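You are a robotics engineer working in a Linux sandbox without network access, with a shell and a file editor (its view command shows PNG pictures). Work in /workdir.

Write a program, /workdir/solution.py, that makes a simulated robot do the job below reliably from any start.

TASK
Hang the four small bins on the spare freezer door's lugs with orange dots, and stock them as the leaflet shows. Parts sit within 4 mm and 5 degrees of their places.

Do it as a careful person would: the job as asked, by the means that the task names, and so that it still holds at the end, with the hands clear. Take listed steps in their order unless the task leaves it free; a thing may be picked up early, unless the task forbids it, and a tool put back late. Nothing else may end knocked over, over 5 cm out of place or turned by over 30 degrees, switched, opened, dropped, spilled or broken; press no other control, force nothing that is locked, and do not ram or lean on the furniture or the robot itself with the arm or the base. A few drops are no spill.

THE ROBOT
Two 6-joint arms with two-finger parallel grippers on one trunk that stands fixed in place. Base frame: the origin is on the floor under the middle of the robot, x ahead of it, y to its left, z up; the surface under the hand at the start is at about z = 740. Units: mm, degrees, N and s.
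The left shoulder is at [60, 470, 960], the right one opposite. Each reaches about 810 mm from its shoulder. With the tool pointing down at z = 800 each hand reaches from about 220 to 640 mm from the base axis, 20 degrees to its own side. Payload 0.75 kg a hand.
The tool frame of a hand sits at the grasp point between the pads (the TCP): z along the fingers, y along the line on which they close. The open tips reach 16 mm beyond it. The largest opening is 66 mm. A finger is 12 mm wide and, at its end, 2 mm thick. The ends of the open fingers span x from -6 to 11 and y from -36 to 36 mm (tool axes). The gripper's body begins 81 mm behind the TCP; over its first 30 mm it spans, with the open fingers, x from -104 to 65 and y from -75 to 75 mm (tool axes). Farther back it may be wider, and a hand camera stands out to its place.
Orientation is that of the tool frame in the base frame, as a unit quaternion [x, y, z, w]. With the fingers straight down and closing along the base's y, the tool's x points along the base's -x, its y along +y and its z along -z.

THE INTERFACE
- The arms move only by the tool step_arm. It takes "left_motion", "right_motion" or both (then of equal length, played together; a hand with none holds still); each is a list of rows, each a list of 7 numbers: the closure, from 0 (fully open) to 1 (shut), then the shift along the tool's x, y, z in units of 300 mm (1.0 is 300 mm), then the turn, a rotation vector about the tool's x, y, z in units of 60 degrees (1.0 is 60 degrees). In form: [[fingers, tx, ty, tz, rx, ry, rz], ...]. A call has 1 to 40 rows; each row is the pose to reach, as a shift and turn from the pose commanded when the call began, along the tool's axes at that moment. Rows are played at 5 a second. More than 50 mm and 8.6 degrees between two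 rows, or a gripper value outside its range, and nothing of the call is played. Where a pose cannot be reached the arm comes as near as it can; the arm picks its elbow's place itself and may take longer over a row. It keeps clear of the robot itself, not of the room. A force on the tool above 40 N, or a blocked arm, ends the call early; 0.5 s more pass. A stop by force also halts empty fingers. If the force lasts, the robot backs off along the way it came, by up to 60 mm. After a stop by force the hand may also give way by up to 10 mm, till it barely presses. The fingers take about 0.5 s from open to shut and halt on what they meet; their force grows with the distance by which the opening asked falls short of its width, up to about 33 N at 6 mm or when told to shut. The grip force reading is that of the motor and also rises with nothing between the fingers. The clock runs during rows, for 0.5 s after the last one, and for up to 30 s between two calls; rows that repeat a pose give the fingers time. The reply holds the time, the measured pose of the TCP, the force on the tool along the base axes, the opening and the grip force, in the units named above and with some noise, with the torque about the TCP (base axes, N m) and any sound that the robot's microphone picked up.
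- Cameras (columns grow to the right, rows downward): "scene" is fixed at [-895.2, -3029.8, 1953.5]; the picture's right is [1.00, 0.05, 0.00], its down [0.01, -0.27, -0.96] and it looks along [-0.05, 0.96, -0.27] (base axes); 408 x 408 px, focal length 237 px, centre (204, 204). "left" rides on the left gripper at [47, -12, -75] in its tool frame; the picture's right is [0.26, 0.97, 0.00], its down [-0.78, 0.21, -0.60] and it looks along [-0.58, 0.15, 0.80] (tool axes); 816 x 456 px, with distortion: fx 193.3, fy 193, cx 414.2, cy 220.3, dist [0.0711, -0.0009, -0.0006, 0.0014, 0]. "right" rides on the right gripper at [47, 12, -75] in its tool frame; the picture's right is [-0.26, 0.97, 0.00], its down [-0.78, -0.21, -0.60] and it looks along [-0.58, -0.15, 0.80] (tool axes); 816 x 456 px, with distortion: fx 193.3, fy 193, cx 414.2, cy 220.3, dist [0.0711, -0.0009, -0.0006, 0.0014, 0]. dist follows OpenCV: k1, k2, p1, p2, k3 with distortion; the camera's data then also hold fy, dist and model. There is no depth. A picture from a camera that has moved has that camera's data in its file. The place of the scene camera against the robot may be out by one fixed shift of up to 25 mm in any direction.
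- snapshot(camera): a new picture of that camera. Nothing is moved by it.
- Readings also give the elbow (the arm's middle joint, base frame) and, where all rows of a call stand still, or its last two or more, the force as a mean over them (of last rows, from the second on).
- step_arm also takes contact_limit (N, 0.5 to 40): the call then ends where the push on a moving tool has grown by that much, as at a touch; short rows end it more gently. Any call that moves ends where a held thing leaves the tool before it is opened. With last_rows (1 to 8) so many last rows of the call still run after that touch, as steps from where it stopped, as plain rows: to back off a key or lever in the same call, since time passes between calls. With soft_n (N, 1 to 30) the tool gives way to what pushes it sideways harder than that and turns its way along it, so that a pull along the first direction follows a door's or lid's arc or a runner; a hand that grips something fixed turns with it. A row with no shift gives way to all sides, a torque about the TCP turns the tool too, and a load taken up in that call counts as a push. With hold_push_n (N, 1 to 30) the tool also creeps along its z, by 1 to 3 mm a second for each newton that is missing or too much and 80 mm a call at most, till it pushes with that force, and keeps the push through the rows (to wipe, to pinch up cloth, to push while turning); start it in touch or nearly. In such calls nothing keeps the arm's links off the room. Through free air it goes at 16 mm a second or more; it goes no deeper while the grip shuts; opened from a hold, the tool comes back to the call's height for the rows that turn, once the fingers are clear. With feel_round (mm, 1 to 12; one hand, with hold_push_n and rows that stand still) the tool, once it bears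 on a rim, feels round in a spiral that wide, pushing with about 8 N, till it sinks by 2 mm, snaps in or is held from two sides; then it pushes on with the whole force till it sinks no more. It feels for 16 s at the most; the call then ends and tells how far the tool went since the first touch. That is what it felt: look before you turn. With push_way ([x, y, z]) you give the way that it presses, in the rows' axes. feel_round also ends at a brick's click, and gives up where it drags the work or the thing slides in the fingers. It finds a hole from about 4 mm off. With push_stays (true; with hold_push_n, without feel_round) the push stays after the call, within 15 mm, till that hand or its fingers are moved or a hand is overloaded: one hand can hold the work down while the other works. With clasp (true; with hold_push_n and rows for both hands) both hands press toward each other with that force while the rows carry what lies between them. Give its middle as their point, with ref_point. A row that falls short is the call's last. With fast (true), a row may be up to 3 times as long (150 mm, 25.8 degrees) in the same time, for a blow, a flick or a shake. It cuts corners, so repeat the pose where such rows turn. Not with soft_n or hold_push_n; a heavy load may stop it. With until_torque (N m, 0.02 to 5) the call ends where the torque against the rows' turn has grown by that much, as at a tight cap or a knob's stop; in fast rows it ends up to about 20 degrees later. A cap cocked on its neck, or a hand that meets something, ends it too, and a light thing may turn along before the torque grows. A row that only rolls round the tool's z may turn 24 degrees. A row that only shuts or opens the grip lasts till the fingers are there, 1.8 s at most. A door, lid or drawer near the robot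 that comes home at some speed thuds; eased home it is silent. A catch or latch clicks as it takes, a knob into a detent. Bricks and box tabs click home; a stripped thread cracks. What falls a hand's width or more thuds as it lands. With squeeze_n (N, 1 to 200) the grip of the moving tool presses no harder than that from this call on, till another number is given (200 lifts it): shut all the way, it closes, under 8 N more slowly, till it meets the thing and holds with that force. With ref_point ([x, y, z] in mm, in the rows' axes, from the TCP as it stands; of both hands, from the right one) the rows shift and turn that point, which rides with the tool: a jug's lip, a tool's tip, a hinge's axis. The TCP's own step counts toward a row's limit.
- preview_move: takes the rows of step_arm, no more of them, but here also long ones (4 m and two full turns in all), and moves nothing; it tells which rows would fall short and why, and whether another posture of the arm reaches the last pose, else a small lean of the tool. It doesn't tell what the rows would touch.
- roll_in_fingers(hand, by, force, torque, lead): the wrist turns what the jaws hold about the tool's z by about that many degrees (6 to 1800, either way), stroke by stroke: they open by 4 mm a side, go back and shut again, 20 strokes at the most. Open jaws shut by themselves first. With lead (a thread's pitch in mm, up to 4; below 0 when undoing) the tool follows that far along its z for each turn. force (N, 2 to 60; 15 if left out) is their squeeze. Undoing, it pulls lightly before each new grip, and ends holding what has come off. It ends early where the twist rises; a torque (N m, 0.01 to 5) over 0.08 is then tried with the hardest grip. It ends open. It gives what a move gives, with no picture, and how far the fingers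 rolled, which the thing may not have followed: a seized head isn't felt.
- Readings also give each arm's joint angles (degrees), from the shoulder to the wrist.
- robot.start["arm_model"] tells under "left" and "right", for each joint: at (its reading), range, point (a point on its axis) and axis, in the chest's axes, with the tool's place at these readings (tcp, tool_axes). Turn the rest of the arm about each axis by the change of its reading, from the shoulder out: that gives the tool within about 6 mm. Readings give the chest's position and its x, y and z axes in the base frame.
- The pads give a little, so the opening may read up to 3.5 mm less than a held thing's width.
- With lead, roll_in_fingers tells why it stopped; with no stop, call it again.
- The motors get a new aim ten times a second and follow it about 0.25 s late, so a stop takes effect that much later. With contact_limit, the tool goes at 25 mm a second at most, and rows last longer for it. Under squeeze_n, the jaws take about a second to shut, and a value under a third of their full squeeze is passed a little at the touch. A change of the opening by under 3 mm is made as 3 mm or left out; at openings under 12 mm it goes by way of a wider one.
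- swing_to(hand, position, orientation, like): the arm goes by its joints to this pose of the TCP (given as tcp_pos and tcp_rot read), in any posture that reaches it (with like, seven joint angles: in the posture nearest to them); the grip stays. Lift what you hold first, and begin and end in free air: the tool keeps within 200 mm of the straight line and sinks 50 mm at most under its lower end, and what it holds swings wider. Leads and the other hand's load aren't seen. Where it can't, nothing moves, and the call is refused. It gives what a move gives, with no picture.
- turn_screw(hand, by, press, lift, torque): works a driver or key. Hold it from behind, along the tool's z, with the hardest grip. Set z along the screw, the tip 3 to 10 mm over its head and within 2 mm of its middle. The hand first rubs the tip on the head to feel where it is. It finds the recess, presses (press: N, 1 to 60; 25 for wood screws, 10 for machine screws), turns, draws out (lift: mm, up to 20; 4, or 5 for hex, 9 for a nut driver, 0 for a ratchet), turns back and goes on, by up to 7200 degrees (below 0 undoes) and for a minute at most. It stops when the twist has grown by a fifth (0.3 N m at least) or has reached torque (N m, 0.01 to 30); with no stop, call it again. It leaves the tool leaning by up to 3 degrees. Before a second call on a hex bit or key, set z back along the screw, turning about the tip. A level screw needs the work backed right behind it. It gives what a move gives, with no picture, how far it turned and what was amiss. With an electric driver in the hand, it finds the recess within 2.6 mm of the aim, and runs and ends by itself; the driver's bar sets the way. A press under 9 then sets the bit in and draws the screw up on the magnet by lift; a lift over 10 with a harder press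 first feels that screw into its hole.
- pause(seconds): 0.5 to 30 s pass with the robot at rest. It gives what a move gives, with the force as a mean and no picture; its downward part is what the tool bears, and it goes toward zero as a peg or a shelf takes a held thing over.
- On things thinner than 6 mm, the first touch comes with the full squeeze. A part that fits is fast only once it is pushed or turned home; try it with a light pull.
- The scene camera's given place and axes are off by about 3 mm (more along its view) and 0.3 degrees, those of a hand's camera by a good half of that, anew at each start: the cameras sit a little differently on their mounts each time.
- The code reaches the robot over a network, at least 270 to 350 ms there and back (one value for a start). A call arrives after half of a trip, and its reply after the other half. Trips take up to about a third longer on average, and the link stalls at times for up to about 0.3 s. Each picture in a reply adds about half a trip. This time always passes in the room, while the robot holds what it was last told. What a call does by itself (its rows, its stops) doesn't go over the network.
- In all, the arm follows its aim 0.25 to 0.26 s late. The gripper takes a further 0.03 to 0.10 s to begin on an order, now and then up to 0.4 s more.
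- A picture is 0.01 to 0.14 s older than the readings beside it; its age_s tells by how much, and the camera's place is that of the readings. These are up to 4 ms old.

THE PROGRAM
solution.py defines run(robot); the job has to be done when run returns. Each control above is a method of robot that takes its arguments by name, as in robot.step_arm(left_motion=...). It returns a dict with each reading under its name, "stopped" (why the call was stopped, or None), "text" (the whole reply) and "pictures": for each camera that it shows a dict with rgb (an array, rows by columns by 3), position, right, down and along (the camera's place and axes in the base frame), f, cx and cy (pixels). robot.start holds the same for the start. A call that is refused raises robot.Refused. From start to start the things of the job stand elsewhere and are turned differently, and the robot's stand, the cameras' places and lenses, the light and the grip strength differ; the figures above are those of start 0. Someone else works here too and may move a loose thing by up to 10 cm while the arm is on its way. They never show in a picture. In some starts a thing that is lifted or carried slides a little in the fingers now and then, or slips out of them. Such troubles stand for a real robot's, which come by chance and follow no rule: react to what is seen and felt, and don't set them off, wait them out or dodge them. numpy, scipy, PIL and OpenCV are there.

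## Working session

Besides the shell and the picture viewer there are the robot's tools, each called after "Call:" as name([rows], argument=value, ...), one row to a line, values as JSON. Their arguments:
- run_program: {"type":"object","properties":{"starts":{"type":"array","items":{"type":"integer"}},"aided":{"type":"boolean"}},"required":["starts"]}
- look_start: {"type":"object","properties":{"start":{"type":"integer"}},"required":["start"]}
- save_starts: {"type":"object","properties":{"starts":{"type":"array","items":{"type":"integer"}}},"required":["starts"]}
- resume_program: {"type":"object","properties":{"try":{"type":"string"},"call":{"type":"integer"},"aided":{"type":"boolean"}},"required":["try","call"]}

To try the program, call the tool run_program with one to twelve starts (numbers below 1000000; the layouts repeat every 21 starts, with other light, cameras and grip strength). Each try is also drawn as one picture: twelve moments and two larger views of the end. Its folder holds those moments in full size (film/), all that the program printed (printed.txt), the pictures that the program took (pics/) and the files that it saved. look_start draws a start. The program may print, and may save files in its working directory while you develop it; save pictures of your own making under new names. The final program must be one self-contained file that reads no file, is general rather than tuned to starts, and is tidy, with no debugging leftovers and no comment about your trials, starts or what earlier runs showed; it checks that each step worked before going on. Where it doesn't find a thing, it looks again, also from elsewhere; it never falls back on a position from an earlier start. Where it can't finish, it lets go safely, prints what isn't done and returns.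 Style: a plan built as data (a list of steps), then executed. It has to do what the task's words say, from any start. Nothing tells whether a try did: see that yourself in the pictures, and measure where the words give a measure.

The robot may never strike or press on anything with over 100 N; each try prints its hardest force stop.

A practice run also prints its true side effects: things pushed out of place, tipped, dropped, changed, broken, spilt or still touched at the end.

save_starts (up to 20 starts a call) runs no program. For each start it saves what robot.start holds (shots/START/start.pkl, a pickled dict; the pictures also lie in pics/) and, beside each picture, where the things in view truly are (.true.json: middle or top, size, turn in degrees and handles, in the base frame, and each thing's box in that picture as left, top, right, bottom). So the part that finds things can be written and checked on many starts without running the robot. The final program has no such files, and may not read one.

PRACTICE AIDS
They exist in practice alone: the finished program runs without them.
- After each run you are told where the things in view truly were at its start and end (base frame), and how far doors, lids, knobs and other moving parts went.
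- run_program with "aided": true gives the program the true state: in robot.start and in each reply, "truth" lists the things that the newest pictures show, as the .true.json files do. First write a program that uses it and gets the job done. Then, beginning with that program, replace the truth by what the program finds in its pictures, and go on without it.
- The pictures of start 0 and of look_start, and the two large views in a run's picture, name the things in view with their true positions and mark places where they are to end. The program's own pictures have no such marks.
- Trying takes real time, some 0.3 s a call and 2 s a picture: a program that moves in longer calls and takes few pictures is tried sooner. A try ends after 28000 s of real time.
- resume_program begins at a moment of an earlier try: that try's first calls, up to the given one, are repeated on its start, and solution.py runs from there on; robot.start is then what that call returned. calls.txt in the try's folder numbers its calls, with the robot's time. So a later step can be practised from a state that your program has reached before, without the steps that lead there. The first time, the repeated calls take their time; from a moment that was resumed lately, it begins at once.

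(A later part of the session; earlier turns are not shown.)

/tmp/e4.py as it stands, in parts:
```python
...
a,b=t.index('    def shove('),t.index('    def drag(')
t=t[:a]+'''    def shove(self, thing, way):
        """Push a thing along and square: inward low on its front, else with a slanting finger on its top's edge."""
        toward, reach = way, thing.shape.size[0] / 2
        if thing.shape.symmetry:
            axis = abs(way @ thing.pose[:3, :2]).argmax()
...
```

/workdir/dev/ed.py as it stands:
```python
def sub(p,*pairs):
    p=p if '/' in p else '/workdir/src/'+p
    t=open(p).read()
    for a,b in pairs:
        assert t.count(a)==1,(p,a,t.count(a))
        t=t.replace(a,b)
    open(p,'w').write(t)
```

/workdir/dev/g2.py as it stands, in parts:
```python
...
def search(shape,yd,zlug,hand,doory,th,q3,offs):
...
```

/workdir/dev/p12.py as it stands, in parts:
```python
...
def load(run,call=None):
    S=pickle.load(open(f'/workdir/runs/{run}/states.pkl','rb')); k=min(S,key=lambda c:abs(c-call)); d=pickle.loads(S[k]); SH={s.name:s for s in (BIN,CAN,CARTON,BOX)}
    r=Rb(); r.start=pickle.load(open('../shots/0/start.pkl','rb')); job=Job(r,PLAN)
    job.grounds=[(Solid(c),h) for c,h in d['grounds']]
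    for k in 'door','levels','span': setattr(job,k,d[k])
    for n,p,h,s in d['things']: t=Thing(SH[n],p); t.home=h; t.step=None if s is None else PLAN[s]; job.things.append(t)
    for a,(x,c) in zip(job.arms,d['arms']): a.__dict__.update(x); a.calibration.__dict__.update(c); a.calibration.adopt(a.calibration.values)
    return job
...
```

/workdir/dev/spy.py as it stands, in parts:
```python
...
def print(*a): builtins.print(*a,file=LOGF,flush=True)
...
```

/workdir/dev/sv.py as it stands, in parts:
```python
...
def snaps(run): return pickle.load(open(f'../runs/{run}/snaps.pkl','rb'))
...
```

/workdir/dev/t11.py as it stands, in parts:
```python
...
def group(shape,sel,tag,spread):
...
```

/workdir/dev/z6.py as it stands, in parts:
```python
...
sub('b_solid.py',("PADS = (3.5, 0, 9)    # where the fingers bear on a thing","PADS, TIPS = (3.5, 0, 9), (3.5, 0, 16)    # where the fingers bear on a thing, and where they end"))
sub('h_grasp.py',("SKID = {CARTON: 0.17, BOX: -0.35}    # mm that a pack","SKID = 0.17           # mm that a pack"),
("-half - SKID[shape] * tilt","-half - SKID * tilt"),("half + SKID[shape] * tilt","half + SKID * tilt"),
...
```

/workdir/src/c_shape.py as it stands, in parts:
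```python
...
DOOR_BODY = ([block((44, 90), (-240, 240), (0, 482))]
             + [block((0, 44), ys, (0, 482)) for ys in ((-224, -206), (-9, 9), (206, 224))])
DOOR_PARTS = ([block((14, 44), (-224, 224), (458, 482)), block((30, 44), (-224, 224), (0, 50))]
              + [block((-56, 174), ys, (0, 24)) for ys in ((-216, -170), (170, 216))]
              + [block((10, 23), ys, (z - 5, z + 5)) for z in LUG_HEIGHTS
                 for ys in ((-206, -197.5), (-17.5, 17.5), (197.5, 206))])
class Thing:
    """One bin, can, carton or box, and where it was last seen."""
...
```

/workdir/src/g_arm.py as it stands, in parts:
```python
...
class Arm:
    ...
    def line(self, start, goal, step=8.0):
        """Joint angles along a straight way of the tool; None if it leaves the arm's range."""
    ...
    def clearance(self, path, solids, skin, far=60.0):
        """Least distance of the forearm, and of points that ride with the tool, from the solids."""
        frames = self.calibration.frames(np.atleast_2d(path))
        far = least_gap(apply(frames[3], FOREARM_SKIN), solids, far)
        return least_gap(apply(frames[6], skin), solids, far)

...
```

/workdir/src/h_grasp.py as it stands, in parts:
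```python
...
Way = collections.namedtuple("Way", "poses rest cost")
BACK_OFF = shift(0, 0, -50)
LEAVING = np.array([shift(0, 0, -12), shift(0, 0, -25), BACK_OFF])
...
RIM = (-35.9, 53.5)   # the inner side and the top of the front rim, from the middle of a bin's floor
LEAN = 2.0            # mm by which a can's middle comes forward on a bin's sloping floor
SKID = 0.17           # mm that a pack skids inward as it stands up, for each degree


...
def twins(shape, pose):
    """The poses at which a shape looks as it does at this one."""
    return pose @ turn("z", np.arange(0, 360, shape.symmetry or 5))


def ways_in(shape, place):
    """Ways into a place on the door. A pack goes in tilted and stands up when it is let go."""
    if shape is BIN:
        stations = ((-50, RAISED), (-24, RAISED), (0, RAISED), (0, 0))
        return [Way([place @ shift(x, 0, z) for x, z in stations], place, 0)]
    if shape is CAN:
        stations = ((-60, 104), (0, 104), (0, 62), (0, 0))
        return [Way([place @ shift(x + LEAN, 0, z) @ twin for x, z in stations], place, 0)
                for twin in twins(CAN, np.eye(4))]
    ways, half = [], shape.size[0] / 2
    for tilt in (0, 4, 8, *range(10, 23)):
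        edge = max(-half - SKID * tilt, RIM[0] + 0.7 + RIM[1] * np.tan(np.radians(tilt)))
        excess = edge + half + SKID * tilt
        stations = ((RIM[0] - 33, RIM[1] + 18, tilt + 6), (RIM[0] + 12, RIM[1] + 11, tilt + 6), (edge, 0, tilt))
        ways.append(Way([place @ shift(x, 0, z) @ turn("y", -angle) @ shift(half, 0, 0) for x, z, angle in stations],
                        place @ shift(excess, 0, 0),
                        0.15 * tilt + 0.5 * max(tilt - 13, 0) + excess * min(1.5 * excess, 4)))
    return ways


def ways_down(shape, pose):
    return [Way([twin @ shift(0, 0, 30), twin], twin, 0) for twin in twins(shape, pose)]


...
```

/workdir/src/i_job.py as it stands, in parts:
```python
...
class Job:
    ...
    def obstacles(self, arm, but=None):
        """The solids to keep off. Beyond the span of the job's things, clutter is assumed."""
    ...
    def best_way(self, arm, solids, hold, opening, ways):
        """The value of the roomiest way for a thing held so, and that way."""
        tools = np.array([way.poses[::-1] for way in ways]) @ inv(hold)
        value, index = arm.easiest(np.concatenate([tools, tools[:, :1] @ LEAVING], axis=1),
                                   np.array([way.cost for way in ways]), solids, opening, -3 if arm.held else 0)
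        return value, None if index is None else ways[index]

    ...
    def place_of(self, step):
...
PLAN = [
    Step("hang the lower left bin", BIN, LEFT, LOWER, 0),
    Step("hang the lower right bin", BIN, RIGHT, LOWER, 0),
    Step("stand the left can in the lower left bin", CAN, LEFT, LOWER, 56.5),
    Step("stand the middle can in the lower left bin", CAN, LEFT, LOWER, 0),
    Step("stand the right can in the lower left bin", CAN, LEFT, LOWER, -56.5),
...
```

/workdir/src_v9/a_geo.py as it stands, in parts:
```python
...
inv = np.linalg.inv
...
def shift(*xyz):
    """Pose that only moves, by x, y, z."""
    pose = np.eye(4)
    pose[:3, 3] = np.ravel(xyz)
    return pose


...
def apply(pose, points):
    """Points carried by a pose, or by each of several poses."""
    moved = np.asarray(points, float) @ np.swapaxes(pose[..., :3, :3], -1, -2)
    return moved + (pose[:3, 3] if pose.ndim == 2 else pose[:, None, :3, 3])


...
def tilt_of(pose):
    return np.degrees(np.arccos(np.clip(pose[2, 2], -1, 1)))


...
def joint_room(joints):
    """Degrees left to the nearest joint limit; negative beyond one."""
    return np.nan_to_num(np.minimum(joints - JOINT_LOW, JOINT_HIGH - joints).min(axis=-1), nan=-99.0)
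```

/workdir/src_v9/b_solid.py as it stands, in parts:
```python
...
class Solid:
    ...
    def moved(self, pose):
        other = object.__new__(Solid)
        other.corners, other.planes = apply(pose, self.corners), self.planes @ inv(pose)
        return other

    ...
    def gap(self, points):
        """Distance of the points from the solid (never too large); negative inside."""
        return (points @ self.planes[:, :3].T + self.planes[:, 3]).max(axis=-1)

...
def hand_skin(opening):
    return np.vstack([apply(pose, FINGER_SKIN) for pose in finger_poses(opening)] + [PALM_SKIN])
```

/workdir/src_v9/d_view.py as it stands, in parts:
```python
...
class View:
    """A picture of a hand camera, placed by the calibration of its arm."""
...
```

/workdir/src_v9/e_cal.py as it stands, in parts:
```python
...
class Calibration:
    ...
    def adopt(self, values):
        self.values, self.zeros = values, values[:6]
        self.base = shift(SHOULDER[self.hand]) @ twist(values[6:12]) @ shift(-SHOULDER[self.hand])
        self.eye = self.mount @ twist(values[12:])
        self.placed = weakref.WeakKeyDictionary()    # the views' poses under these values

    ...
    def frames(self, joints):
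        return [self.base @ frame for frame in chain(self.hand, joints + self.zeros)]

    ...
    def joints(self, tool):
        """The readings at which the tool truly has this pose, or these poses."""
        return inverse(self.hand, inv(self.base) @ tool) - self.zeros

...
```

View /workdir/pics/m.png

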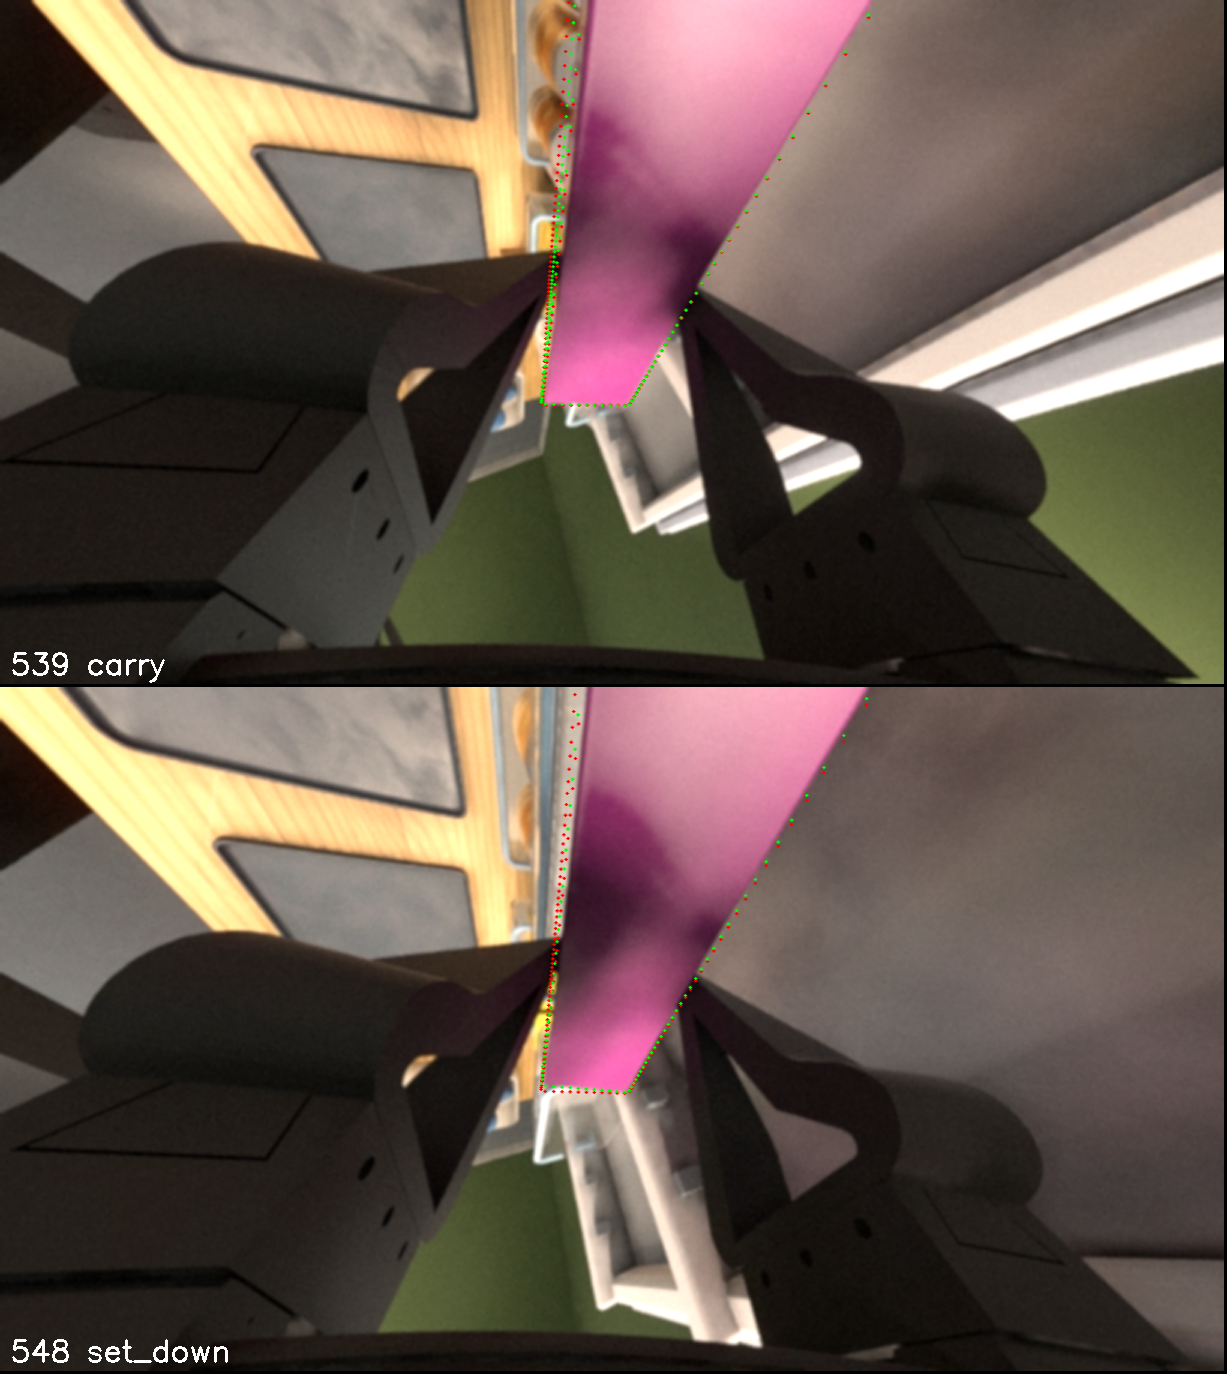

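```bash
cd /workdir/dev; export PYTHONPATH=$PYTHONPATH:../src; awk '/^# stand the box/{f=1} f' ../runs/043_start9/log.txt | head -14 | cut -c1-200; cat > q2.py <<'E'
from p12 import *
import glob
np.set_printoptions(precision=1,suppress=True,linewidth=200)
for d in sorted(glob.glob('/workdir/runs/04[0-9]_start*')+glob.glob('/workdir/runs/03[5-9]_start*')):
    run=d.split('/')[-1]
    try: M=pickle.load(open(d+'/meas.pkl','rb')); st,sn=pickle.load(open(d+'/snaps.pkl','rb'))
    except Exception as e: continue
    ms=[m for m in M if m['shape']=='box' and m['tag']=='set_down']
    for m in ms:
        c=object.__new__(Calibration); c.__dict__.update(m['cal']); c.adopt(c.values)
        sol=[s.moved(m['door']) for s in DOOR_BODY+DOOR_PARTS]
        nxt=[s for s in sn if s['n']>=m['n']][:3]
        out=[]
        for s in nxt[:2]:
            r=s['prev']; j=np.delete(r[m['hand']+'_joint angles'],2); fr=c.frames(j[None]); sk=hand_skin(44); pts=apply(fr[6],sk)[0]
            g=min([(round(q.gap(pts).min(),1),k,sk[q.gap(pts).argmin()].round(),(pts[q.gap(pts).argmin()]-m['door'][:3,3]).round()) for k,q in enumerate(sol)],key=lambda x:x[0])
            bz=[t['centre'] for t in s['truth'] if 'box' in t['name'] and 'pop' in t['name']]
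            out.append(f"{s['n']} gap {g[0]} sol{g[1]} {g[2]} {g[3]} box{bz[0] if bz else None} F{r[m['hand']+'_wrist_force'][2]}")
        print(run,' | '.join(out))
E
python3 q2.py
```

```text
# stand the box in the upper left bin t1161 call473
  move left v-1.2 from[494. -33.] hd0 tcp[-2.  5. 98.] z[ 0.2 -0.4 -0.9] x[-0.1 -0.9  0.4]
 477 pick true[495. -33. 793.] yaw0 tilt0/0 err[ 0.3 -0.2  0.4] dyaw0.1 tilt0.0 e0.97 c0.88 n100 op66.0 d1.3
 479 pick true[495. -33. 793.] yaw0 tilt0/0 err[0.8 0.9 0.5] dyaw0.2 tilt0.1 e0.96 c0.86 n86 op66.0 d1.2
 482 pick true[498. -34. 815.] yaw0 tilt4/4 err[ 1.1  1.6 -0.8] dyaw-0.1 tilt3.9 e0.93 c0.87 n76 op45.0 d4.4
 485 carry true[ 567.  221. 1097.] yaw0 tilt18/10 err[ 0.1  1.4 -0.6] dyaw-0.3 tilt18.3 e0.93 c0.85 n77 op45.0 d0.6
   settle 6 tries miss 12.3 [-5.6 -0.6 36.5] bias [-0.9  0.9  0.9 -0.2  0.3  0.7]
 494 set_down true[ 612.  219. 1073.] yaw-1 tilt16/13 err[ 1.6  1.5 -0.2] dyaw0.4 tilt16.5 e0.93 c0.85 n75 op45.0 d0.4
   settle 6 tries miss 13.1 [-4.6 -0.8 36.7] bias [-0.9  0.9  0.9 -0.2  0.3  0.7]
   settle 2 tries miss 15.0 [-4.2 -0.6 42.7] bias [-0.9  0.9  0.9 -0.2  0.6  0.9]
    down true[ 614.  219. 1073.] yaw-1 tilt17/12 err[ 1.4  1.1 -0.2] dyaw0.8 tilt17.2 j3 44
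   WATCH 507 box [ 635.  217. 1025.] -88.0 2 52
    open true[ 635.  217. 1025.] yaw2 tilt2/2 err[-19.6   2.5  48.1] dyaw-2.1 tilt17.1 j3 43
 509 check true[ 635.  217. 1025.] yaw2 tilt2/2 err[-0.3 -0.6  1.5] dyaw-0.4 tilt1.5 e0.96 c0.87 n94 op62.0 d8.4
037_start0 719 gap 10.1 sol4 [  8. -75. -81.] [  4. 138. 450.] box[619.0, 220.0, 1037.0] F-2.4 | 722 gap 11.4 sol4 [ 22. -75. -81.] [  3. 123. 447.] box[618.0, 221.0, 1029.0] F-3.0
037_start17 636 gap 10.7 sol4 [  8. -75. -81.] [  3. 135. 449.] box[618.0, 221.0, 1036.0] F1.1 | 643 gap 14.9 sol4 [  0. -75. -88.] [ -1. 145. 444.] box[616.0, 221.0, 1028.0] F-1.2
037_start2 528 gap 6.3 sol4 [  0. -75. -88.] [  8. 148. 452.] box[619.0, 221.0, 1036.0] F-8.8 | 533 gap 7.8 sol4 [ -30.  -75. -111.] [  6. 181. 452.] box[621.0, 222.0, 1028.0] F2.5
037_start5 655 gap 12.8 sol4 [  8. -75. -81.] [  1. 145. 448.] box[618.0, 222.0, 1035.0] F-8.8 | 659 gap 12.4 sol3 [ -30.  -75. -111.] [ -4. 194. 450.] box[618.0, 224.0, 1030.0] F-6.0
037_start7 723 gap 10.2 sol4 [ -8.  75. -81.] [  4. 136. 450.] box[618.0, 225.0, 1034.0] F-6.5 | 731 gap 11.3 sol4 [  0.  75. -88.] [  3. 146. 448.] box[618.0, 223.0, 1030.0] F-1.6
039_start2 38 gap 7.2 sol4 [ 15.  75. -92.] [  7. 159. 451.] box[617.0, 223.0, 1035.0] F-0.7 | 47 gap 8.8 sol4 [-30.  75. -81.] [  5. 113. 450.] box[614.0, 225.0, 1027.0] F-7.1
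042_start0 192 gap 2.2 sol4 [  30.   75. -111.] [ 12. 185. 457.] box[617.0, 222.0, 1036.0] F1.9 | 201 gap 4.1 sol4 [   8.   75. -111.] [ 10. 164. 457.] box[618.0, 224.0, 1027.0] F-4.2
042_start3 182 gap 4.1 sol4 [-30.  75. -81.] [ 10. 116. 454.] box[617.0, 223.0, 1032.0] F-4.7 | 190 gap 6.4 sol4 [ -8.  75. -96.] [ 10. 144. 452.] box[617.0, 224.0, 1027.0] F-2.1
043_start1 510 gap 3.8 sol4 [-22.  75. -81.] [ 11. 127. 454.] box[619.0, 223.0, 1033.0] F-2.6 | 521 gap 5.6 sol4 [ -8.  75. -96.] [ 11. 149. 452.] box[619.0, 223.0, 1027.0] F2.8
043_start10 548 gap 0.1 sol4 [ 22.  75. -81.] [ 14. 141. 459.] box[616.0, 272.0, 1051.0] F11.0 | 559 gap -2.4 sol4 [-22.  75. -96.] [ 16.  97. 460.] box[618.0, 270.0, 1030.0] F1.4
043_start3 517 gap 4.2 sol4 [ 22. -75. -96.] [ 10. 134. 460.] box[616.0, 222.0, 1034.0] F-0.7 | 523 gap 4.6 sol4 [   8.  -75. -111.] [  9. 153. 459.] box[614.0, 222.0, 1027.0] F-5.1
043_start8 561 gap 3.7 sol4 [ -30.  -75. -111.] [ 11. 183. 454.] box[615.0, 221.0, 1034.0] F-1.7 | 572 gap 4.9 sol4 [ 22. -75. -96.] [  9. 127. 455.] box[616.0, 221.0, 1027.0] F-7.7
043_start9 494 gap -1.4 sol4 [-30. -75. -81.] [ 15. 173. 467.] box[612.0, 219.0, 1073.0] F9.8 | 505 gap -1.5 sol4 [-30. -75. -81.] [ 16. 174. 467.] box[614.0, 219.0, 1073.0] F7.9
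```

```bash
cd /workdir/dev; cat > q3.py <<'E'
import glob,re,numpy as np
num=r'(-?[0-9.]+)'
pat=re.compile(r'true\[ *'+num+' +'+num+' +'+num+r' *\] yaw(-?\d+) tilt(\d+)/(-?\d+) err\[ *'+num+' +'+num+' +'+num+r' *\] dyaw'+num+' tilt'+num)
rows=[]
for f in sorted(glob.glob('/workdir/runs/0[3-9][0-9]_start*/log.txt')):
    L=open(f).read().split('\n'); step=''
    for i,l in enumerate(L):
        if l.startswith('#'): step=l
        if l.strip().startswith('move'): mv=l
        if l.strip().startswith('down true'):
            d=pat.search(l); nx=[m for m in L[i+1:i+8] if re.search(r'\d+ (check|let_go) true',m)]; op=[m for m in L[i+1:i+4] if 'open true' in m]
            if not d or not nx or not pat.search(nx[0]): continue
            a=list(map(float,d.groups())); b=list(map(float,pat.search(nx[0]).groups())); o=list(map(float,pat.search(op[0]).groups())) if op and pat.search(op[0]) else [0]*11
            kind='box' if a[2]>1000 else 'carton' if a[2]>870 else 'can'
            if kind=='can': continue
            half,h=(23,49) if kind=='box' else (21,46); t=np.radians(a[4])
            edge=a[0]-half*np.cos(t)+h*np.sin(t); zb=a[2]-h*np.cos(t)-half*np.sin(t)
            rows.append((kind,f.split('/')[-2],a[4],a[10],edge+half,zb,o[0],o[4],b[0],b[0]-edge-half,b[1]-a[1],a[1],b[3],re.search(r' z(\[.*?\])',mv).group(1)))
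for r in sorted(rows): print('%s %-11s tilt%2.0f est%4.1f nominal%.1f zb%.1f open%.0f/%.0f end%.0f skid%5.1f dy%2.0f y%.0f yaw%.0f %s'%r)
E
python3 q3.py
```

```text
box 030_start0  tilt13 est12.4 nominal625.6 zb975.1 open622/2 end622 skid -3.6 dy 0 y221 yaw-1 [ 0.2 -0.4 -0.9]
box 030_start2  tilt11 est10.9 nominal625.8 zb975.5 open620/2 end620 skid -5.8 dy 0 y221 yaw1 [ 0.2 -0.4 -0.9]
box 030_start7  tilt12 est11.8 nominal625.7 zb976.3 open621/2 end621 skid -4.7 dy 0 y221 yaw0 [ 0.2 -0.4 -0.9]
box 037_start0  tilt16 est16.1 nominal632.4 zb975.6 open622/11 end633 skid  0.6 dy 0 y221 yaw0 [ 0.2 -0.4 -0.9]
box 037_start17 tilt19 est18.0 nominal633.2 zb974.2 open621/14 end637 skid  3.8 dy 1 y221 yaw0 [ 0.2 -0.4 -0.9]
box 037_start2  tilt16 est14.4 nominal635.4 zb974.6 open639/0 end639 skid  3.6 dy 0 y222 yaw-1 [ 0.2 -0.4 -0.9]
box 037_start5  tilt17 est16.6 nominal633.3 zb976.4 open635/2 end635 skid  1.7 dy 1 y224 yaw0 [ 0.2 -0.4 -0.9]
box 037_start7  tilt20 est19.3 nominal636.1 zb976.1 open622/16 end642 skid  5.9 dy 0 y223 yaw1 [ 0.2 -0.4 -0.9]
box 039_start2  tilt12 est10.6 nominal624.7 zb974.3 open627/2 end627 skid  2.3 dy 0 y225 yaw0 [ 0.2 -0.4 -0.9]
box 042_start0  tilt12 est11.7 nominal628.7 zb974.3 open623/2 end623 skid -5.7 dy 0 y224 yaw0 [ 0.2 -0.5 -0.9]
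box 042_start3  tilt11 est11.3 nominal626.8 zb974.5 open627/2 end627 skid  0.2 dy 0 y224 yaw0 [ 0.2 -0.5 -0.9]
box 043_start1  tilt12 est11.2 nominal629.7 zb974.3 open633/2 end633 skid  3.3 dy 0 y223 yaw0 [ 0.2 -0.5 -0.8]
box 043_start3  tilt11 est10.6 nominal623.8 zb974.5 open619/2 end619 skid -4.8 dy 0 y222 yaw-1 [ 0.2 -0.4 -0.9]
box 043_start8  tilt12 est11.1 nominal626.7 zb974.3 open622/6 end622 skid -4.7 dy 0 y221 yaw0 [ 0.2 -0.4 -0.9]
box 043_start9  tilt17 est17.2 nominal629.3 zb1019.4 open635/2 end635 skid  5.7 dy-2 y219 yaw2 [ 0.2 -0.4 -0.9]
carton 030_start0  tilt14 est14.3 nominal625.8 zb840.3 open626/2 end626 skid  0.2 dy 0 y52 yaw0 [ 0.2 -0.4 -0.9]
carton 030_start0  tilt16 est15.5 nominal627.5 zb841.0 open629/2 end629 skid  1.5 dy 0 y-34 yaw0 [ 0.3  0.3 -0.9]
carton 030_start10 tilt13 est12.0 nominal629.9 zb846.5 open632/2 end632 skid  2.1 dy 0 y99 yaw1 [ 0.3 -0.1 -0.9]
carton 030_start16 tilt16 est14.8 nominal627.5 zb839.0 open631/2 end631 skid  3.5 dy 0 y52 yaw0 [ 0.3 -0.3 -0.9]
carton 030_start2  tilt15 est14.3 nominal628.6 zb839.1 open631/2 end631 skid  2.4 dy 0 y-34 yaw1 [ 0.3  0.3 -0.9]
carton 030_start2  tilt15 est14.5 nominal627.6 zb844.1 open630/2 end630 skid  2.4 dy 0 y50 yaw0 [ 0.3 -0.3 -0.9]
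carton 030_start5  tilt14 est13.8 nominal626.8 zb841.3 open624/2 end624 skid -2.8 dy-1 y-35 yaw1 [ 0.2  0.4 -0.9]
carton 030_start5  tilt16 est14.6 nominal629.5 zb842.0 open631/2 end631 skid  1.5 dy 1 y49 yaw-1 [ 0.3 -0.3 -0.9]
carton 030_start6  tilt14 est13.7 nominal624.8 zb841.3 open624/2 end624 skid -0.8 dy 0 y51 yaw1 [ 0.3 -0.3 -0.9]
carton 030_start7  tilt15 est14.3 nominal626.6 zb839.1 open629/2 end629 skid  2.4 dy 0 y50 yaw0 [ 0.3 -0.3 -0.9]
carton 030_start7  tilt17 est17.1 nominal628.4 zb839.9 open628/2 end628 skid -0.4 dy 0 y-33 yaw0 [ 0.2 -0.6 -0.7]
carton 037_start0  tilt15 est13.4 nominal626.6 zb839.1 open628/2 end628 skid  1.4 dy 0 y-34 yaw0 [ 0.3  0.3 -0.9]
carton 037_start0  tilt17 est16.0 nominal630.4 zb855.9 open620/2 end620 skid-10.4 dy-7 y50 yaw4 [ 0.3 -0.3 -0.9]
carton 037_start17 tilt14 est13.9 nominal626.8 zb843.3 open627/2 end627 skid  0.2 dy 1 y-31 yaw0 [ 0.2 -0.6 -0.8]
carton 037_start17 tilt15 est13.9 nominal625.6 zb844.1 open626/2 end626 skid  0.4 dy 0 y54 yaw0 [ 0.3 -0.2 -0.9]
carton 037_start2  tilt14 est13.6 nominal627.8 zb839.3 open628/2 end628 skid  0.2 dy 0 y-33 yaw1 [ 0.2 -0.6 -0.7]
carton 037_start2  tilt15 est14.4 nominal627.6 zb839.1 open628/2 end628 skid  0.4 dy 0 y50 yaw-1 [ 0.3 -0.3 -0.9]
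carton 037_start5  tilt14 est13.7 nominal628.8 zb839.3 open631/2 end631 skid  2.2 dy 1 y-31 yaw1 [ 0.3  0.3 -0.9]
carton 037_start5  tilt15 est13.8 nominal627.6 zb841.1 open627/2 end627 skid -0.6 dy 1 y52 yaw-1 [ 0.3 -0.3 -0.9]
carton 037_start6  tilt19 est16.4 nominal634.1 zb855.7 open639/2 end639 skid  4.9 dy-1 y48 yaw0 [ 0.3 -0.3 -0.9]
carton 037_start7  tilt15 est14.3 nominal627.6 zb839.1 open629/2 end629 skid  1.4 dy 0 y-34 yaw0 [ 0.2 -0.6 -0.7]
carton 037_start7  tilt15 est14.5 nominal629.6 zb845.1 open627/2 end627 skid -2.6 dy-2 y48 yaw-1 [ 0.3 -0.3 -0.9]
carton 039_start3  tilt12 est12.6 nominal624.0 zb839.6 open622/2 end622 skid -2.0 dy-1 y46 yaw0 [ 0.2  0.7 -0.7]
carton 039_start3  tilt15 est14.1 nominal629.6 zb842.1 open631/2 end631 skid  1.4 dy 0 y-34 yaw0 [ 0.2  0.4 -0.9]
carton 039_start6  tilt17 est17.6 nominal632.4 zb839.9 open637/2 end637 skid  4.6 dy 0 y50 yaw-2 [ 0.2  0.7 -0.7]
carton 043_start1  tilt14 est14.9 nominal626.8 zb839.3 open628/2 end628 skid  1.2 dy 1 y52 yaw-1 [ 0.2 -0.3 -0.9]
carton 043_start1  tilt17 est17.2 nominal630.4 zb839.9 open631/2 end631 skid  0.6 dy-1 y-32 yaw0 [ 0.2 -0.7 -0.7]
carton 043_start10 tilt14 est13.1 nominal626.8 zb840.3 open627/2 end627 skid  0.2 dy 0 y100 yaw0 [ 0.3 -0.1 -1. ]
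carton 043_start10 tilt16 est13.1 nominal631.5 zb849.0 open628/2 end628 skid -3.5 dy-2 y15 yaw1 [ 0.2 -0.6 -0.8]
carton 043_start3  tilt14 est13.7 nominal626.8 zb844.3 open630/2 end630 skid  3.2 dy 0 y50 yaw0 [ 0.2 -0.3 -0.9]
carton 043_start3  tilt14 est14.2 nominal627.8 zb839.3 open629/2 end629 skid  1.2 dy 0 y-34 yaw0 [ 0.2 -0.6 -0.7]
carton 043_start4  tilt14 est12.3 nominal625.8 zb840.3 open620/2 end620 skid -5.8 dy 1 y52 yaw-2 [ 0.2 -0.3 -0.9]
carton 043_start4  tilt15 est13.8 nominal625.6 zb842.1 open624/2 end624 skid -1.6 dy 0 y-29 yaw-2 [ 0.2 -0.6 -0.7]
carton 043_start8  tilt14 est13.5 nominal627.8 zb839.3 open631/2 end631 skid  3.2 dy 0 y51 yaw-1 [ 0.2 -0.3 -0.9]
carton 043_start8  tilt14 est14.8 nominal627.8 zb841.3 open622/2 end622 skid -5.8 dy 2 y-31 yaw-5 [ 0.2 -0.7 -0.7]
carton 043_start9  tilt16 est14.1 nominal628.5 zb845.0 open629/2 end629 skid  0.5 dy 0 y-32 yaw-1 [ 0.2 -0.7 -0.7]
carton 043_start9  tilt16 est16.9 nominal630.5 zb840.0 open634/2 end634 skid  3.5 dy 0 y49 yaw0 [ 0.2 -0.3 -0.9]
```

```bash
cd /workdir; grep -E -A14 'move left v-3.2' runs/043_start4/log.txt | cut -c1-170; grep -E 'hang true|check true' runs/043_start4/log.txt | head -8 | cut -c1-140; for s in 1 3 8 9 10; do echo == $s; awk '/^# stand the left carton/{f=1} /^# hang the upper/{f=0} f' runs/043_start$s/log.txt | grep -E 'settle|down true' | cut -c1-120 | tail -9; done
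```

```text
  move left v-3.2 from[ 415. -127.] hd0 tcp[-4. 13. 96.] z[ 0.2 -0.6 -0.7] x[ 0.2  0.8 -0.6]
 369 pick true[ 415. -127.  790.] yaw0 tilt0/0 err[-0.   0.1  0.2] dyaw0.3 tilt0.0 e0.92 c0.79 n98 op65.5 d0.4
   settle 1 tries miss 1.5 [-1.4 -0.1 -1.3] bias [-0.1  0.1 -0.1  0.3 -0.3 -0. ]
 372 pick true[ 415. -127.  790.] yaw0 tilt0/0 err[0.  0.3 0.1] dyaw1.1 tilt0.1 e0.82 c0.82 n63 op65.5 d0.8
   settle 4 tries miss 0.5 [-0.4 -0.1  0.2] bias [ 0.1  0.1 -0.  -0.3 -0.1  0.3]
 379 pick true[ 415. -127.  811.] yaw0 tilt1/1 err[-1.1  1.1 -0.9] dyaw0.9 tilt1.4 e0.71 c0.84 n55 op42.6 d1.1
 382 carry true[565. -32. 960.] yaw-1 tilt21/10 err[ 0.8 -0.7 -0.2] dyaw0.7 tilt21.7 e0.90 c0.68 n62 op42.6 d2.1
   settle 6 tries miss 1.8 [-1.  -0.5 -2.8] bias [ 0.1 -0.1 -0.  -0.2 -0.1  0.1]
 393 set_down true[614. -33. 899.] yaw-1 tilt14/8 err[ 0.5 -1.1  0. ] dyaw0.7 tilt14.7 e0.90 c0.60 n49 op42.6 d0.2
   settle 3 tries miss 0.7 [-0.4 -0.1 -0.3] bias [ 0.  -0.3  0.3 -0.1  0.2  0.1]
   settle 2 tries miss 1.8 [-1.2  1.1 -1. ] bias [ 0.  -0.  -0.3 -0.1  0.6  0.1]
    down true[613. -29. 892.] yaw-1 tilt15/8 err[-0.9 -0.3  0.3] dyaw0.5 tilt13.8 j3 31
   WATCH 403 carton [624. -29. 887.] -92.0 2 13
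    open true[624. -29. 887.] yaw-2 tilt2/1 err[-11.9  -2.9   4.8] dyaw1.8 tilt13.8 j3 31
 405 check true[624. -29. 887.] yaw-2 tilt2/1 err[-0.7  0.4 -0.1] dyaw-0.2 tilt2.0 e0.77 c0.49 n102 op64.1 d7.4
 73 hang true[622. 223. 842.] yaw0 tilt2/5 err[ 0.4  1.2 -0.8] dyaw0.3 tilt0.4 e0.69 c0.71 n61 op2.3 d0.6
 80 check true[628. 222. 822.] yaw0 tilt1/2 err[-0.7  0.1 -0. ] dyaw0.1 tilt1.1 e0.65 c0.74 n134 op12.5 d1.4
 98 hang true[623.  10. 895.] yaw0 tilt1/2 err[ 0.8  0.3 -0.1] dyaw0.1 tilt0.9 e0.59 c0.64 n75 op2.3 d1.2
 107 check true[628.   8. 867.] yaw0 tilt1/1 err[ 0.6  0.5 -1.1] dyaw0.4 tilt1.0 e0.70 c0.69 n116 op12.5 d1.1
 130 check true[629. 278. 845.] yaw7 tilt2/2 err[-0.3  0.1 -0.5] dyaw0.0 tilt1.0 e0.65 c0.74 n54 op61.8 d1.6
 160 check true[629. 224. 845.] yaw45 tilt2/2 err[-1.   0.3 -0.4] dyaw0.0 tilt0.9 e0.64 c0.79 n55 op55.4 d2.0
 194 check true[630. 165. 845.] yaw-64 tilt2/2 err[-0.8 -0.1 -0.5] dyaw0.0 tilt1.4 e0.79 c0.76 n81 op61.5 d2.1
 215 check true[416. -56. 790.] yaw0 tilt0/0 err[-0.1  0.3  0.1] dyaw-0.0 tilt0.0 e0.89 c0.90 n58 op63.8 d1.3
== 1
   settle 0 tries miss 1.5 [ 0.6 -1.4 -0.4] bias [ 0.1 -0.  -0.1  0.   0.1  0. ]
 249 set_down true[614.  50. 897.] yaw-1 tilt15/8 err[ 0.5 -0.2  0.2] dyaw0.3 tilt15.4 e0.92 c0.84 n64 op42.8 d0.9
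    down true[615.  52. 889.] yaw-1 tilt14/8 err[ 0.3 -0.4  0.1] dyaw1.0 tilt14.9 j3 28
 301 set_down true[615. -33. 895.] yaw-1 tilt17/8 err[-0.2 -1.2  0.7] dyaw1.1 tilt17.0 e0.83 c0.76 n29 op42.7 d0.4
   settle 5 tries miss 0.7 [-0.2  0.4  1.2] bias [-0.  -0.2 -0.4 -0.1  0.2  0.2]
    down true[616. -32. 890.] yaw0 tilt17/9 err[-0.1 -1.1  0.3] dyaw0.3 tilt17.2 j3 33
== 3
   settle 0 tries miss 1.6 [-0.5 -1.5  1. ] bias [ 0.3  0.1 -0.   0.1 -0.2  0.2]
   settle 6 tries miss 1.7 [-0.8 -0.4 -2. ] bias [ 0.2  0.   0.  -0.1  0.   0.2]
   settle 6 tries miss 3.7 [-1.4 -2.1 -2.4] bias [ 0.1 -0.3 -0.1  0.   0.1 -0.1]
   settle 2 tries miss 2.0 [0.4 1.4 1.6] bias [ 0.  -0.3 -0.2 -0.   0.2 -0.1]
 248 set_down true[615.  50. 895.] yaw0 tilt15/7 err[-0.3 -0.1  0.1] dyaw-0.1 tilt14.6 e0.82 c0.87 n60 op42.6 d0.4
    down true[615.  50. 894.] yaw0 tilt14/8 err[-0.3 -0.1  0.7] dyaw0.5 tilt13.7 j3 35
 322 set_down true[615. -34. 898.] yaw-1 tilt14/8 err[ 0.3 -0.1 -0.4] dyaw0.5 tilt14.2 e0.87 c0.84 n38 op43.1 d0.4
   settle 2 tries miss 2.4 [ 1.6 -0.5  0.9] bias [ 0.1 -0.2  0.2  0.2  0.1 -0.2]
    down true[616. -34. 889.] yaw0 tilt14/8 err[ 0.4 -0.9  0.1] dyaw0.2 tilt14.2 j3 26
== 8
    down true[616.  51. 889.] yaw-1 tilt14/8 err[-1.9  0.8  0.1] dyaw0.7 tilt13.5 j3 33
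   settle 4 tries miss 0.7 [-0.1 -0.7  0.1] bias [ 0.1 -0.  -0.1 -0.   0.1  0. ]
   settle 2 tries miss 2.0 [0.9 0.6 1.3] bias [ 0.  -0.2  0.2  0.1 -0.3  0.1]
   settle 0 tries miss 1.7 [-1.5  0.5 -0.3] bias [ 0.1 -0.1  0.1 -0.2 -0.   0.3]
   settle 3 tries miss 0.9 [-0.2 -0.6  0.9] bias [ 0.1 -0.4  0.2 -0.1 -0.6  0. ]
 364 set_down true[616. -33. 898.] yaw-1 tilt14/8 err[-0.6  0.1 -0.3] dyaw0.5 tilt14.9 e0.88 c0.69 n34 op43.2 d0.6
   settle 6 tries miss 1.4 [-0.6 -0.   0.4] bias [ 0.1 -0.1  0.4 -0.1 -0.4 -0.3]
    down true[616. -31. 891.] yaw-1 tilt14/9 err[-0.2 -0.3  0.5] dyaw0.2 tilt14.8 j3 28
   settle 6 tries miss 2.4 [-0.3 -0.2 -3.3] bias [ 0.  -0.2 -0.1  0.2 -0.1  0. ]
== 9
   settle 3 tries miss 0.7 [-0.4 -0.5 -0.5] bias [-0.1 -0.1  0.3  0.   0.1  0.1]
 251 set_down true[616.  49. 893.] yaw-1 tilt16/8 err[-0.3  0.6  1.2] dyaw0.9 tilt16.5 e0.84 c0.82 n63 op42.5 d0.6
   settle 6 tries miss 1.1 [0.2 0.6 0.5] bias [-0.  -0.  -0.3 -0.  -0.2 -0. ]
   settle 2 tries miss 2.0 [ 0.9 -0.6 -0.1] bias [ 0.   0.1 -0.6  0.  -0.2  0. ]
    down true[617.  49. 890.] yaw0 tilt16/8 err[ 0.3 -0.   1.2] dyaw0.7 tilt16.9 j3 33
 333 set_down true[614. -33. 893.] yaw0 tilt14/7 err[ 0.3 -0.7  1.1] dyaw0.8 tilt14.0 e0.81 c0.81 n36 op42.8 d0.8
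   settle 6 tries miss 1.2 [-1.1 -0.6 -1.3] bias [ 0.  -0.  -0.1  0.2  0.2 -0.3]
    down true[615. -32. 895.] yaw-1 tilt16/9 err[-1.5 -0.6  0.9] dyaw0.1 tilt14.1 j3 28
== 10
 334 set_down true[615. 100. 894.] yaw0 tilt14/8 err[-0.7  0.2  0.3] dyaw0.0 tilt13.4 e0.86 c0.86 n53 op42.2 d0.5
    down true[615. 100. 890.] yaw0 tilt14/7 err[-0.8  0.3  0.3] dyaw-0.1 tilt13.1 j3 38
 383 set_down true[614.  16. 898.] yaw0 tilt13/8 err[-0.1 -0.9  0.5] dyaw-0.1 tilt13.0 e0.85 c0.77 n61 op41.2 d0.2
   settle 6 tries miss 1.2 [ 0.4  0.5 -3.6] bias [ 0.  -0.2 -0.2  0.1  0.1  0.1]
   settle 2 tries miss 3.3 [ 0.2 -0.8  8.7] bias [ 0.  -0.   0.1  0.1 -0.5  0.1]
    down true[618.  15. 899.] yaw0 tilt16/8 err[-2.9 -0.6  1.4] dyaw0.1 tilt13.1 j3 28
```

```bash
cd /workdir; grep -h -E '^ [0-9]+ set_down true' runs/03[0-9]_start*/log.txt runs/04*_start*/log.txt | awk '{d=$NF; sub("d","",d); n++; if (d+0>=2) print} END{print n}' | cut -c1-130; grep -h -E '^ [0-9]+ hang true' runs/03[0-9]_start*/log.txt runs/04*_start*/log.txt | awk '{d=$NF; sub("d","",d); n++; if (d+0>=3) print} END{print n}' | cut -c1-130; grep -h '^To ' runs/03[0-9]_start*/log.txt runs/04*_start*/log.txt | sed 's/^To [a-z]* the [a-z]* *[a-z]* *\(bin\|can\|carton\|box\)[^:]*:/\1:/; s/row [0-9]*//' | cut -c1-110 | sort | uniq -c | sort -rn
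```

```text
 175 set_down true[629. 278. 852.] yaw-52 tilt0/1 err[1.1 1.2 1. ] dyaw0.0 tilt1.8 e0.53 c0.83 n42 op48.6 d2.3
 212 set_down true[629. 166. 848.] yaw86 tilt1/1 err[-1.   0.6 -0.5] dyaw0.0 tilt0.5 e0.88 c0.83 n59 op48.3 d2.2
 257 set_down true[615.  52. 890.] yaw-1 tilt18/8 err[ 1.1 -1.7  0.5] dyaw0.7 tilt18.2 e0.90 c0.82 n59 op41.4 d3.7
 313 set_down true[616.  51. 896.] yaw0 tilt17/8 err[ 1.3 -1.3  0.7] dyaw0.5 tilt17.8 e0.90 c0.82 n56 op41.4 d3.4
 337 set_down true[617. -33. 893.] yaw0 tilt18/10 err[ 0.4 -1.3  0.3] dyaw-0.0 tilt18.8 e0.90 c0.82 n48 op41.5 d3.8
 528 set_down true[ 619.  221. 1036.] yaw-1 tilt16/10 err[-1.   0.5 -0.3] dyaw0.2 tilt14.5 e0.87 c0.84 n82 op45.1 d2.1
 56 set_down true[615.  45. 903.] yaw0 tilt16/9 err[ 3.   5.2 -6.6] dyaw0.1 tilt15.9 e0.92 c0.86 n48 op41.8 d3.2
 548 set_down true[ 616.  272. 1051.] yaw0 tilt18/11 err[ 0.2 -0.7 -0.7] dyaw-0.1 tilt17.4 e0.90 c0.88 n70 op43.8 d3.5
117
 107 hang true[623.  10. 887.] yaw0 tilt3/5 err[ 2.5 -0.2  0.5] dyaw-0.0 tilt2.1 e0.56 c0.38 n84 op2.4 d5.2
 74 hang true[622. 222. 843.] yaw0 tilt2/5 err[ 2.  -0.2 -0.2] dyaw0.2 tilt3.7 e0.77 c0.61 n50 op2.3 d3.7
 75 hang true[623. 221. 843.] yaw0 tilt2/4 err[2.1 1.3 0.9] dyaw0.1 tilt4.1 e0.70 c0.45 n58 op2.5 d3.9
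 104 hang true[621.   9. 888.] yaw0 tilt3/6 err[ 0.3  0.8 -0.8] dyaw0.1 tilt3.4 e0.70 c0.71 n79 op2.3 d3.1
 72 hang true[624. 222. 847.] yaw0 tilt1/4 err[ 1.1  0.9 -0.3] dyaw0.3 tilt3.6 e0.70 c0.57 n53 op2.4 d3.2
 80 hang true[624. 222. 848.] yaw0 tilt1/4 err[ 0.6 -0.9 -1.1] dyaw0.2 tilt3.9 e0.77 c0.63 n50 op2.3 d3.4
74
     24 box: no loose box is in sight.
     11 carton: no fingertip reaches the carton.
     11 bin: no arm can bring a bin to its place.
     10 bin: no loose bin is in sight.
      5 carton: the right arm cannot go straight to its goal.
      5 bin: the bin is not where it should be.
      4 carton: no loose carton is in sight.
      4 box: the left arm was stopped: stopped in  (left hand): the held thing left the tool; the commanded pose is no
      3 carton: the right arm was stopped: stopped in  (right hand): the held thing left the tool; the commanded pose 
      3 carton: the left arm cannot go straight to its goal.
      2 carton: the carton sits badly in the fingers.
      2 carton: the carton is not where it should be.
      2 can: the left arm was stopped: stopped in  (left hand): the held thing left the tool; the commanded pose is no
      2 bin: the left arm was stopped: stopped in  (left hand): the held thing left the tool; the commanded pose is no
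      2 bin: the bin has moved.
      1 carton: the left arm was stopped: stopped in  (left hand): the held thing left the tool; the commanded pose is
      1 carton: the left arm was stopped: stopped in  (left hand): the force on the tool passed its limit at 40 N (the
      1 box: the left arm cannot go straight to its goal.
      1 box: the box is not on the door.
      1 bin: the bin catches on the door.
```

```bash
cd /workdir; cp -r src src_v10; cd dev; export PYTHONPATH=$PYTHONPATH:../src; python3 - <<'E'
from ed import sub
sub('h_grasp.py',
("SKID = 0.17           # mm that a pack skids inward as it stands up, for each degree\n",
 "SKID = 0.7            # mm that a pack skids inward as it stands up, for each degree of tilt beyond 13\nHOVER = 8.0           # mm over the floor at which fine aim is taken\n"),
("stations = ((-60, 104), (0, 104), (0, 62), (0, 0))","stations = ((-60, 104), (0, 104), (0, 62), (0, HOVER), (0, 0))"),
("""    for tilt in (0, 4, 8, *range(10, 23)):
        edge = max(-half - SKID * tilt, RIM[0] + 0.7 + RIM[1] * np.tan(np.radians(tilt)))
        excess = edge + half + SKID * tilt
        stations = ((RIM[0] - 33, RIM[1] + 18, tilt + 6), (RIM[0] + 12, RIM[1] + 11, tilt + 6), (edge, 0, tilt))
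""","""    for tilt in range(11, 22):
        best = -half - SKID * (tilt - 13)
        edge = max(best, RIM[0] + 0.7 + RIM[1] * np.tan(np.radians(tilt)))
        excess = edge - best
        stations = ((RIM[0] - 33, RIM[1] + 18, tilt + 8), (RIM[0] + 11, RIM[1] + 11, tilt + 8),
                    (RIM[0] + 4 + (RIM[1] - 24) * np.tan(np.radians(tilt + 6)), 24, tilt + 6),
                    (edge, HOVER, tilt), (edge, 0, tilt))
"""),
("excess * min(1.5 * excess, 4)))","excess * min(excess, 3)))"),
("return [Way([twin @ shift(0, 0, 30), twin], twin, 0) for twin in twins(shape, pose)]","return [Way([twin @ shift(0, 0, z) for z in (30, HOVER, 0)], twin, 0) for twin in twins(shape, pose)]"))
E
cat > q4.py <<'E'
from p12 import *
np.set_printoptions(precision=0,suppress=True,linewidth=200)
for run in ['043_start%d'%s for s in (1,3,8,9,10,4)]:
    M=pickle.load(open(f'/workdir/runs/{run}/meas.pkl','rb'))
    for i,m in enumerate(M):
        if m['tag']=='carry' and m['shape'] in('box','carton') and m['pose'][2,3]>880:
            job=load(run,m['n']); arm=[a for a in job.arms if a.hand==m['hand']][0]
            v=View(dict(m['pic'],rgb=cv2.imdecode(m['pic']['rgb'],1)),arm.calibration,m['opening']); arm.joints=v.joints; hold=inv(arm.tool)@m['pose']
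            step=PLAN[9] if m['shape']=='box' else PLAN[5] if m['pose'][1,3]>job.door[1,3]-107 else PLAN[6]
            job.things=[t for t in job.things if t.step and PLAN.index(t.step)<PLAN.index(step)]
            ways=ways_in(step.shape,job.place_of(step)); arm.held=Thing(step.shape,m['pose']); sol=job.obstacles(arm); go=step.shape.size[0]+16
            val,way=job.best_way(arm,sol,hold,go,ways)
            tools=np.array(way.poses)@inv(hold); out=[]
            for a,b in zip(tools,tools[1:]):
                p=arm.line(a,b,4); out.append(min(arm.clearance(j,sol,hand_skin(go),20) for j in p))
            print(run,step.words[10:22],arm.hand,f'v{val:.1f} tilt{tilt_of(way.poses[-1]):.0f} room',np.array(out),'j3',arm.calibration.joints(tools[-1])[2].round(),arm.calibration.joints(tools[-1]@BACK_OFF)[2].round())
E
python3 q4.py
```

```text
043_start1 left carton  left v-10.5 tilt15 room [20. 12.  6.  6.] j3 31.0 44.0
043_start1 right carton left v-15.9 tilt17 room [20. 20. 10. 10.] j3 32.0 52.0
043_start1 box in the u left v3.7 tilt13 room [20. 16.  7.  9.] j3 53.0 54.0
043_start3 left carton  left v0.0 tilt14 room [20. 13.  7.  7.] j3 37.0 48.0
043_start3 right carton left v-0.5 tilt15 room [20. 20. 13. 12.] j3 32.0 51.0
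043_start3 box in the u left v3.4 tilt13 room [20. 14.  5.  5.] j3 55.0 54.0
043_start8 left carton  left v-3.4 tilt15 room [20. 14.  7.  7.] j3 34.0 46.0
043_start8 right carton left v-0.9 tilt15 room [20. 20. 11. 11.] j3 33.0 52.0
043_start8 box in the u left v3.7 tilt13 room [20. 16.  6.  7.] j3 53.0 52.0
043_start9 left carton  left v-16.4 tilt17 room [20. 14.  7.  7.] j3 37.0 48.0
043_start9 right carton left v-0.0 tilt15 room [20. 20. 11. 11.] j3 34.0 53.0
043_start9 box in the u left v-6.6 tilt14 room [20. 11.  2.  3.] j3 50.0 48.0
043_start10 left carton  left v9.0 tilt14 room [20. 20. 14. 14.] j3 40.0 46.0
043_start10 right carton left v3.7 tilt15 room [20. 20. 19. 19.] j3 36.0 50.0
043_start10 right carton left v4.0 tilt15 room [20. 20. 19. 19.] j3 36.0 50.0
043_start10 box in the u left v-5.4 tilt13 room [20. 15.  1.  3.] j3 44.0 38.0
043_start4 left carton  left v0.8 tilt14 room [20. 14.  6.  6.] j3 37.0 48.0
043_start4 right carton left v0.3 tilt15 room [20. 20. 14. 14.] j3 32.0 51.0
```

```bash
cd /workdir/dev; export PYTHONPATH=$PYTHONPATH:../src; cat >> q4.py <<'E'
            if m['shape']=='box':
                for w in ways[:7]:
                    t=np.array(w.poses[::-1])@inv(hold); t=np.concatenate([t,t[:1]@LEAVING]); j=arm.calibration.joints(t)
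                    print('    ',round(tilt_of(w.poses[-1])),f'cost{w.cost:.1f}',np.array([arm.clearance(q,sol,hand_skin(go),20) for q in j]),'lim',np.fmin(joint_room(j),j[:,2]-28).min().round())
E
python3 q4.py | grep -A7 -E 'start(9|10) box'
```

```text
043_start9 box in the u left v-6.6 tilt14 room [20. 11.  2.  3.] j3 50.0 48.0
     11 cost1.6 [-4. -6.  6. 11. 20. -4. -4. -3.] lim 9.0
     12 cost1.8 [ 0. -3.  7. 15. 20. -1. -1.  1.] lim 13.0
     13 cost2.0 [ 2. -0.  8. 18. 20.  2.  3.  6.] lim 17.0
     14 cost6.0 [ 5.  2. 11. 20. 20.  4.  5.  9.] lim 19.0
     15 cost13.9 [ 6.  3. 14. 20. 20.  6.  6.  9.] lim 22.0
     16 cost19.6 [ 8.  5. 17. 20. 20.  8.  9. 12.] lim 24.0
     17 cost25.4 [ 9.  7. 19. 20. 20. 10. 10. 12.] lim 26.0
--
043_start10 box in the u left v-5.4 tilt13 room [20. 15.  1.  3.] j3 44.0 38.0
     11 cost1.6 [-3. -5.  9. 18. 20. -2. -4.  3.] lim -2.0
     12 cost1.8 [-0. -1. 12. 20. 20. -0.  0.  8.] lim 5.0
     13 cost2.0 [ 3.  1. 15. 20. 20.  3.  4. 13.] lim 10.0
     14 cost6.0 [ 6.  2. 18. 20. 20.  5.  7. 16.] lim 14.0
     15 cost13.9 [ 8.  4. 20. 20. 20.  6. 10. 20.] lim 17.0
     16 cost19.6 [ 8.  6. 20. 20. 20.  8. 13. 20.] lim 20.0
     17 cost25.4 [10.  8. 20. 20. 20. 10. 15. 20.] lim 23.0
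```

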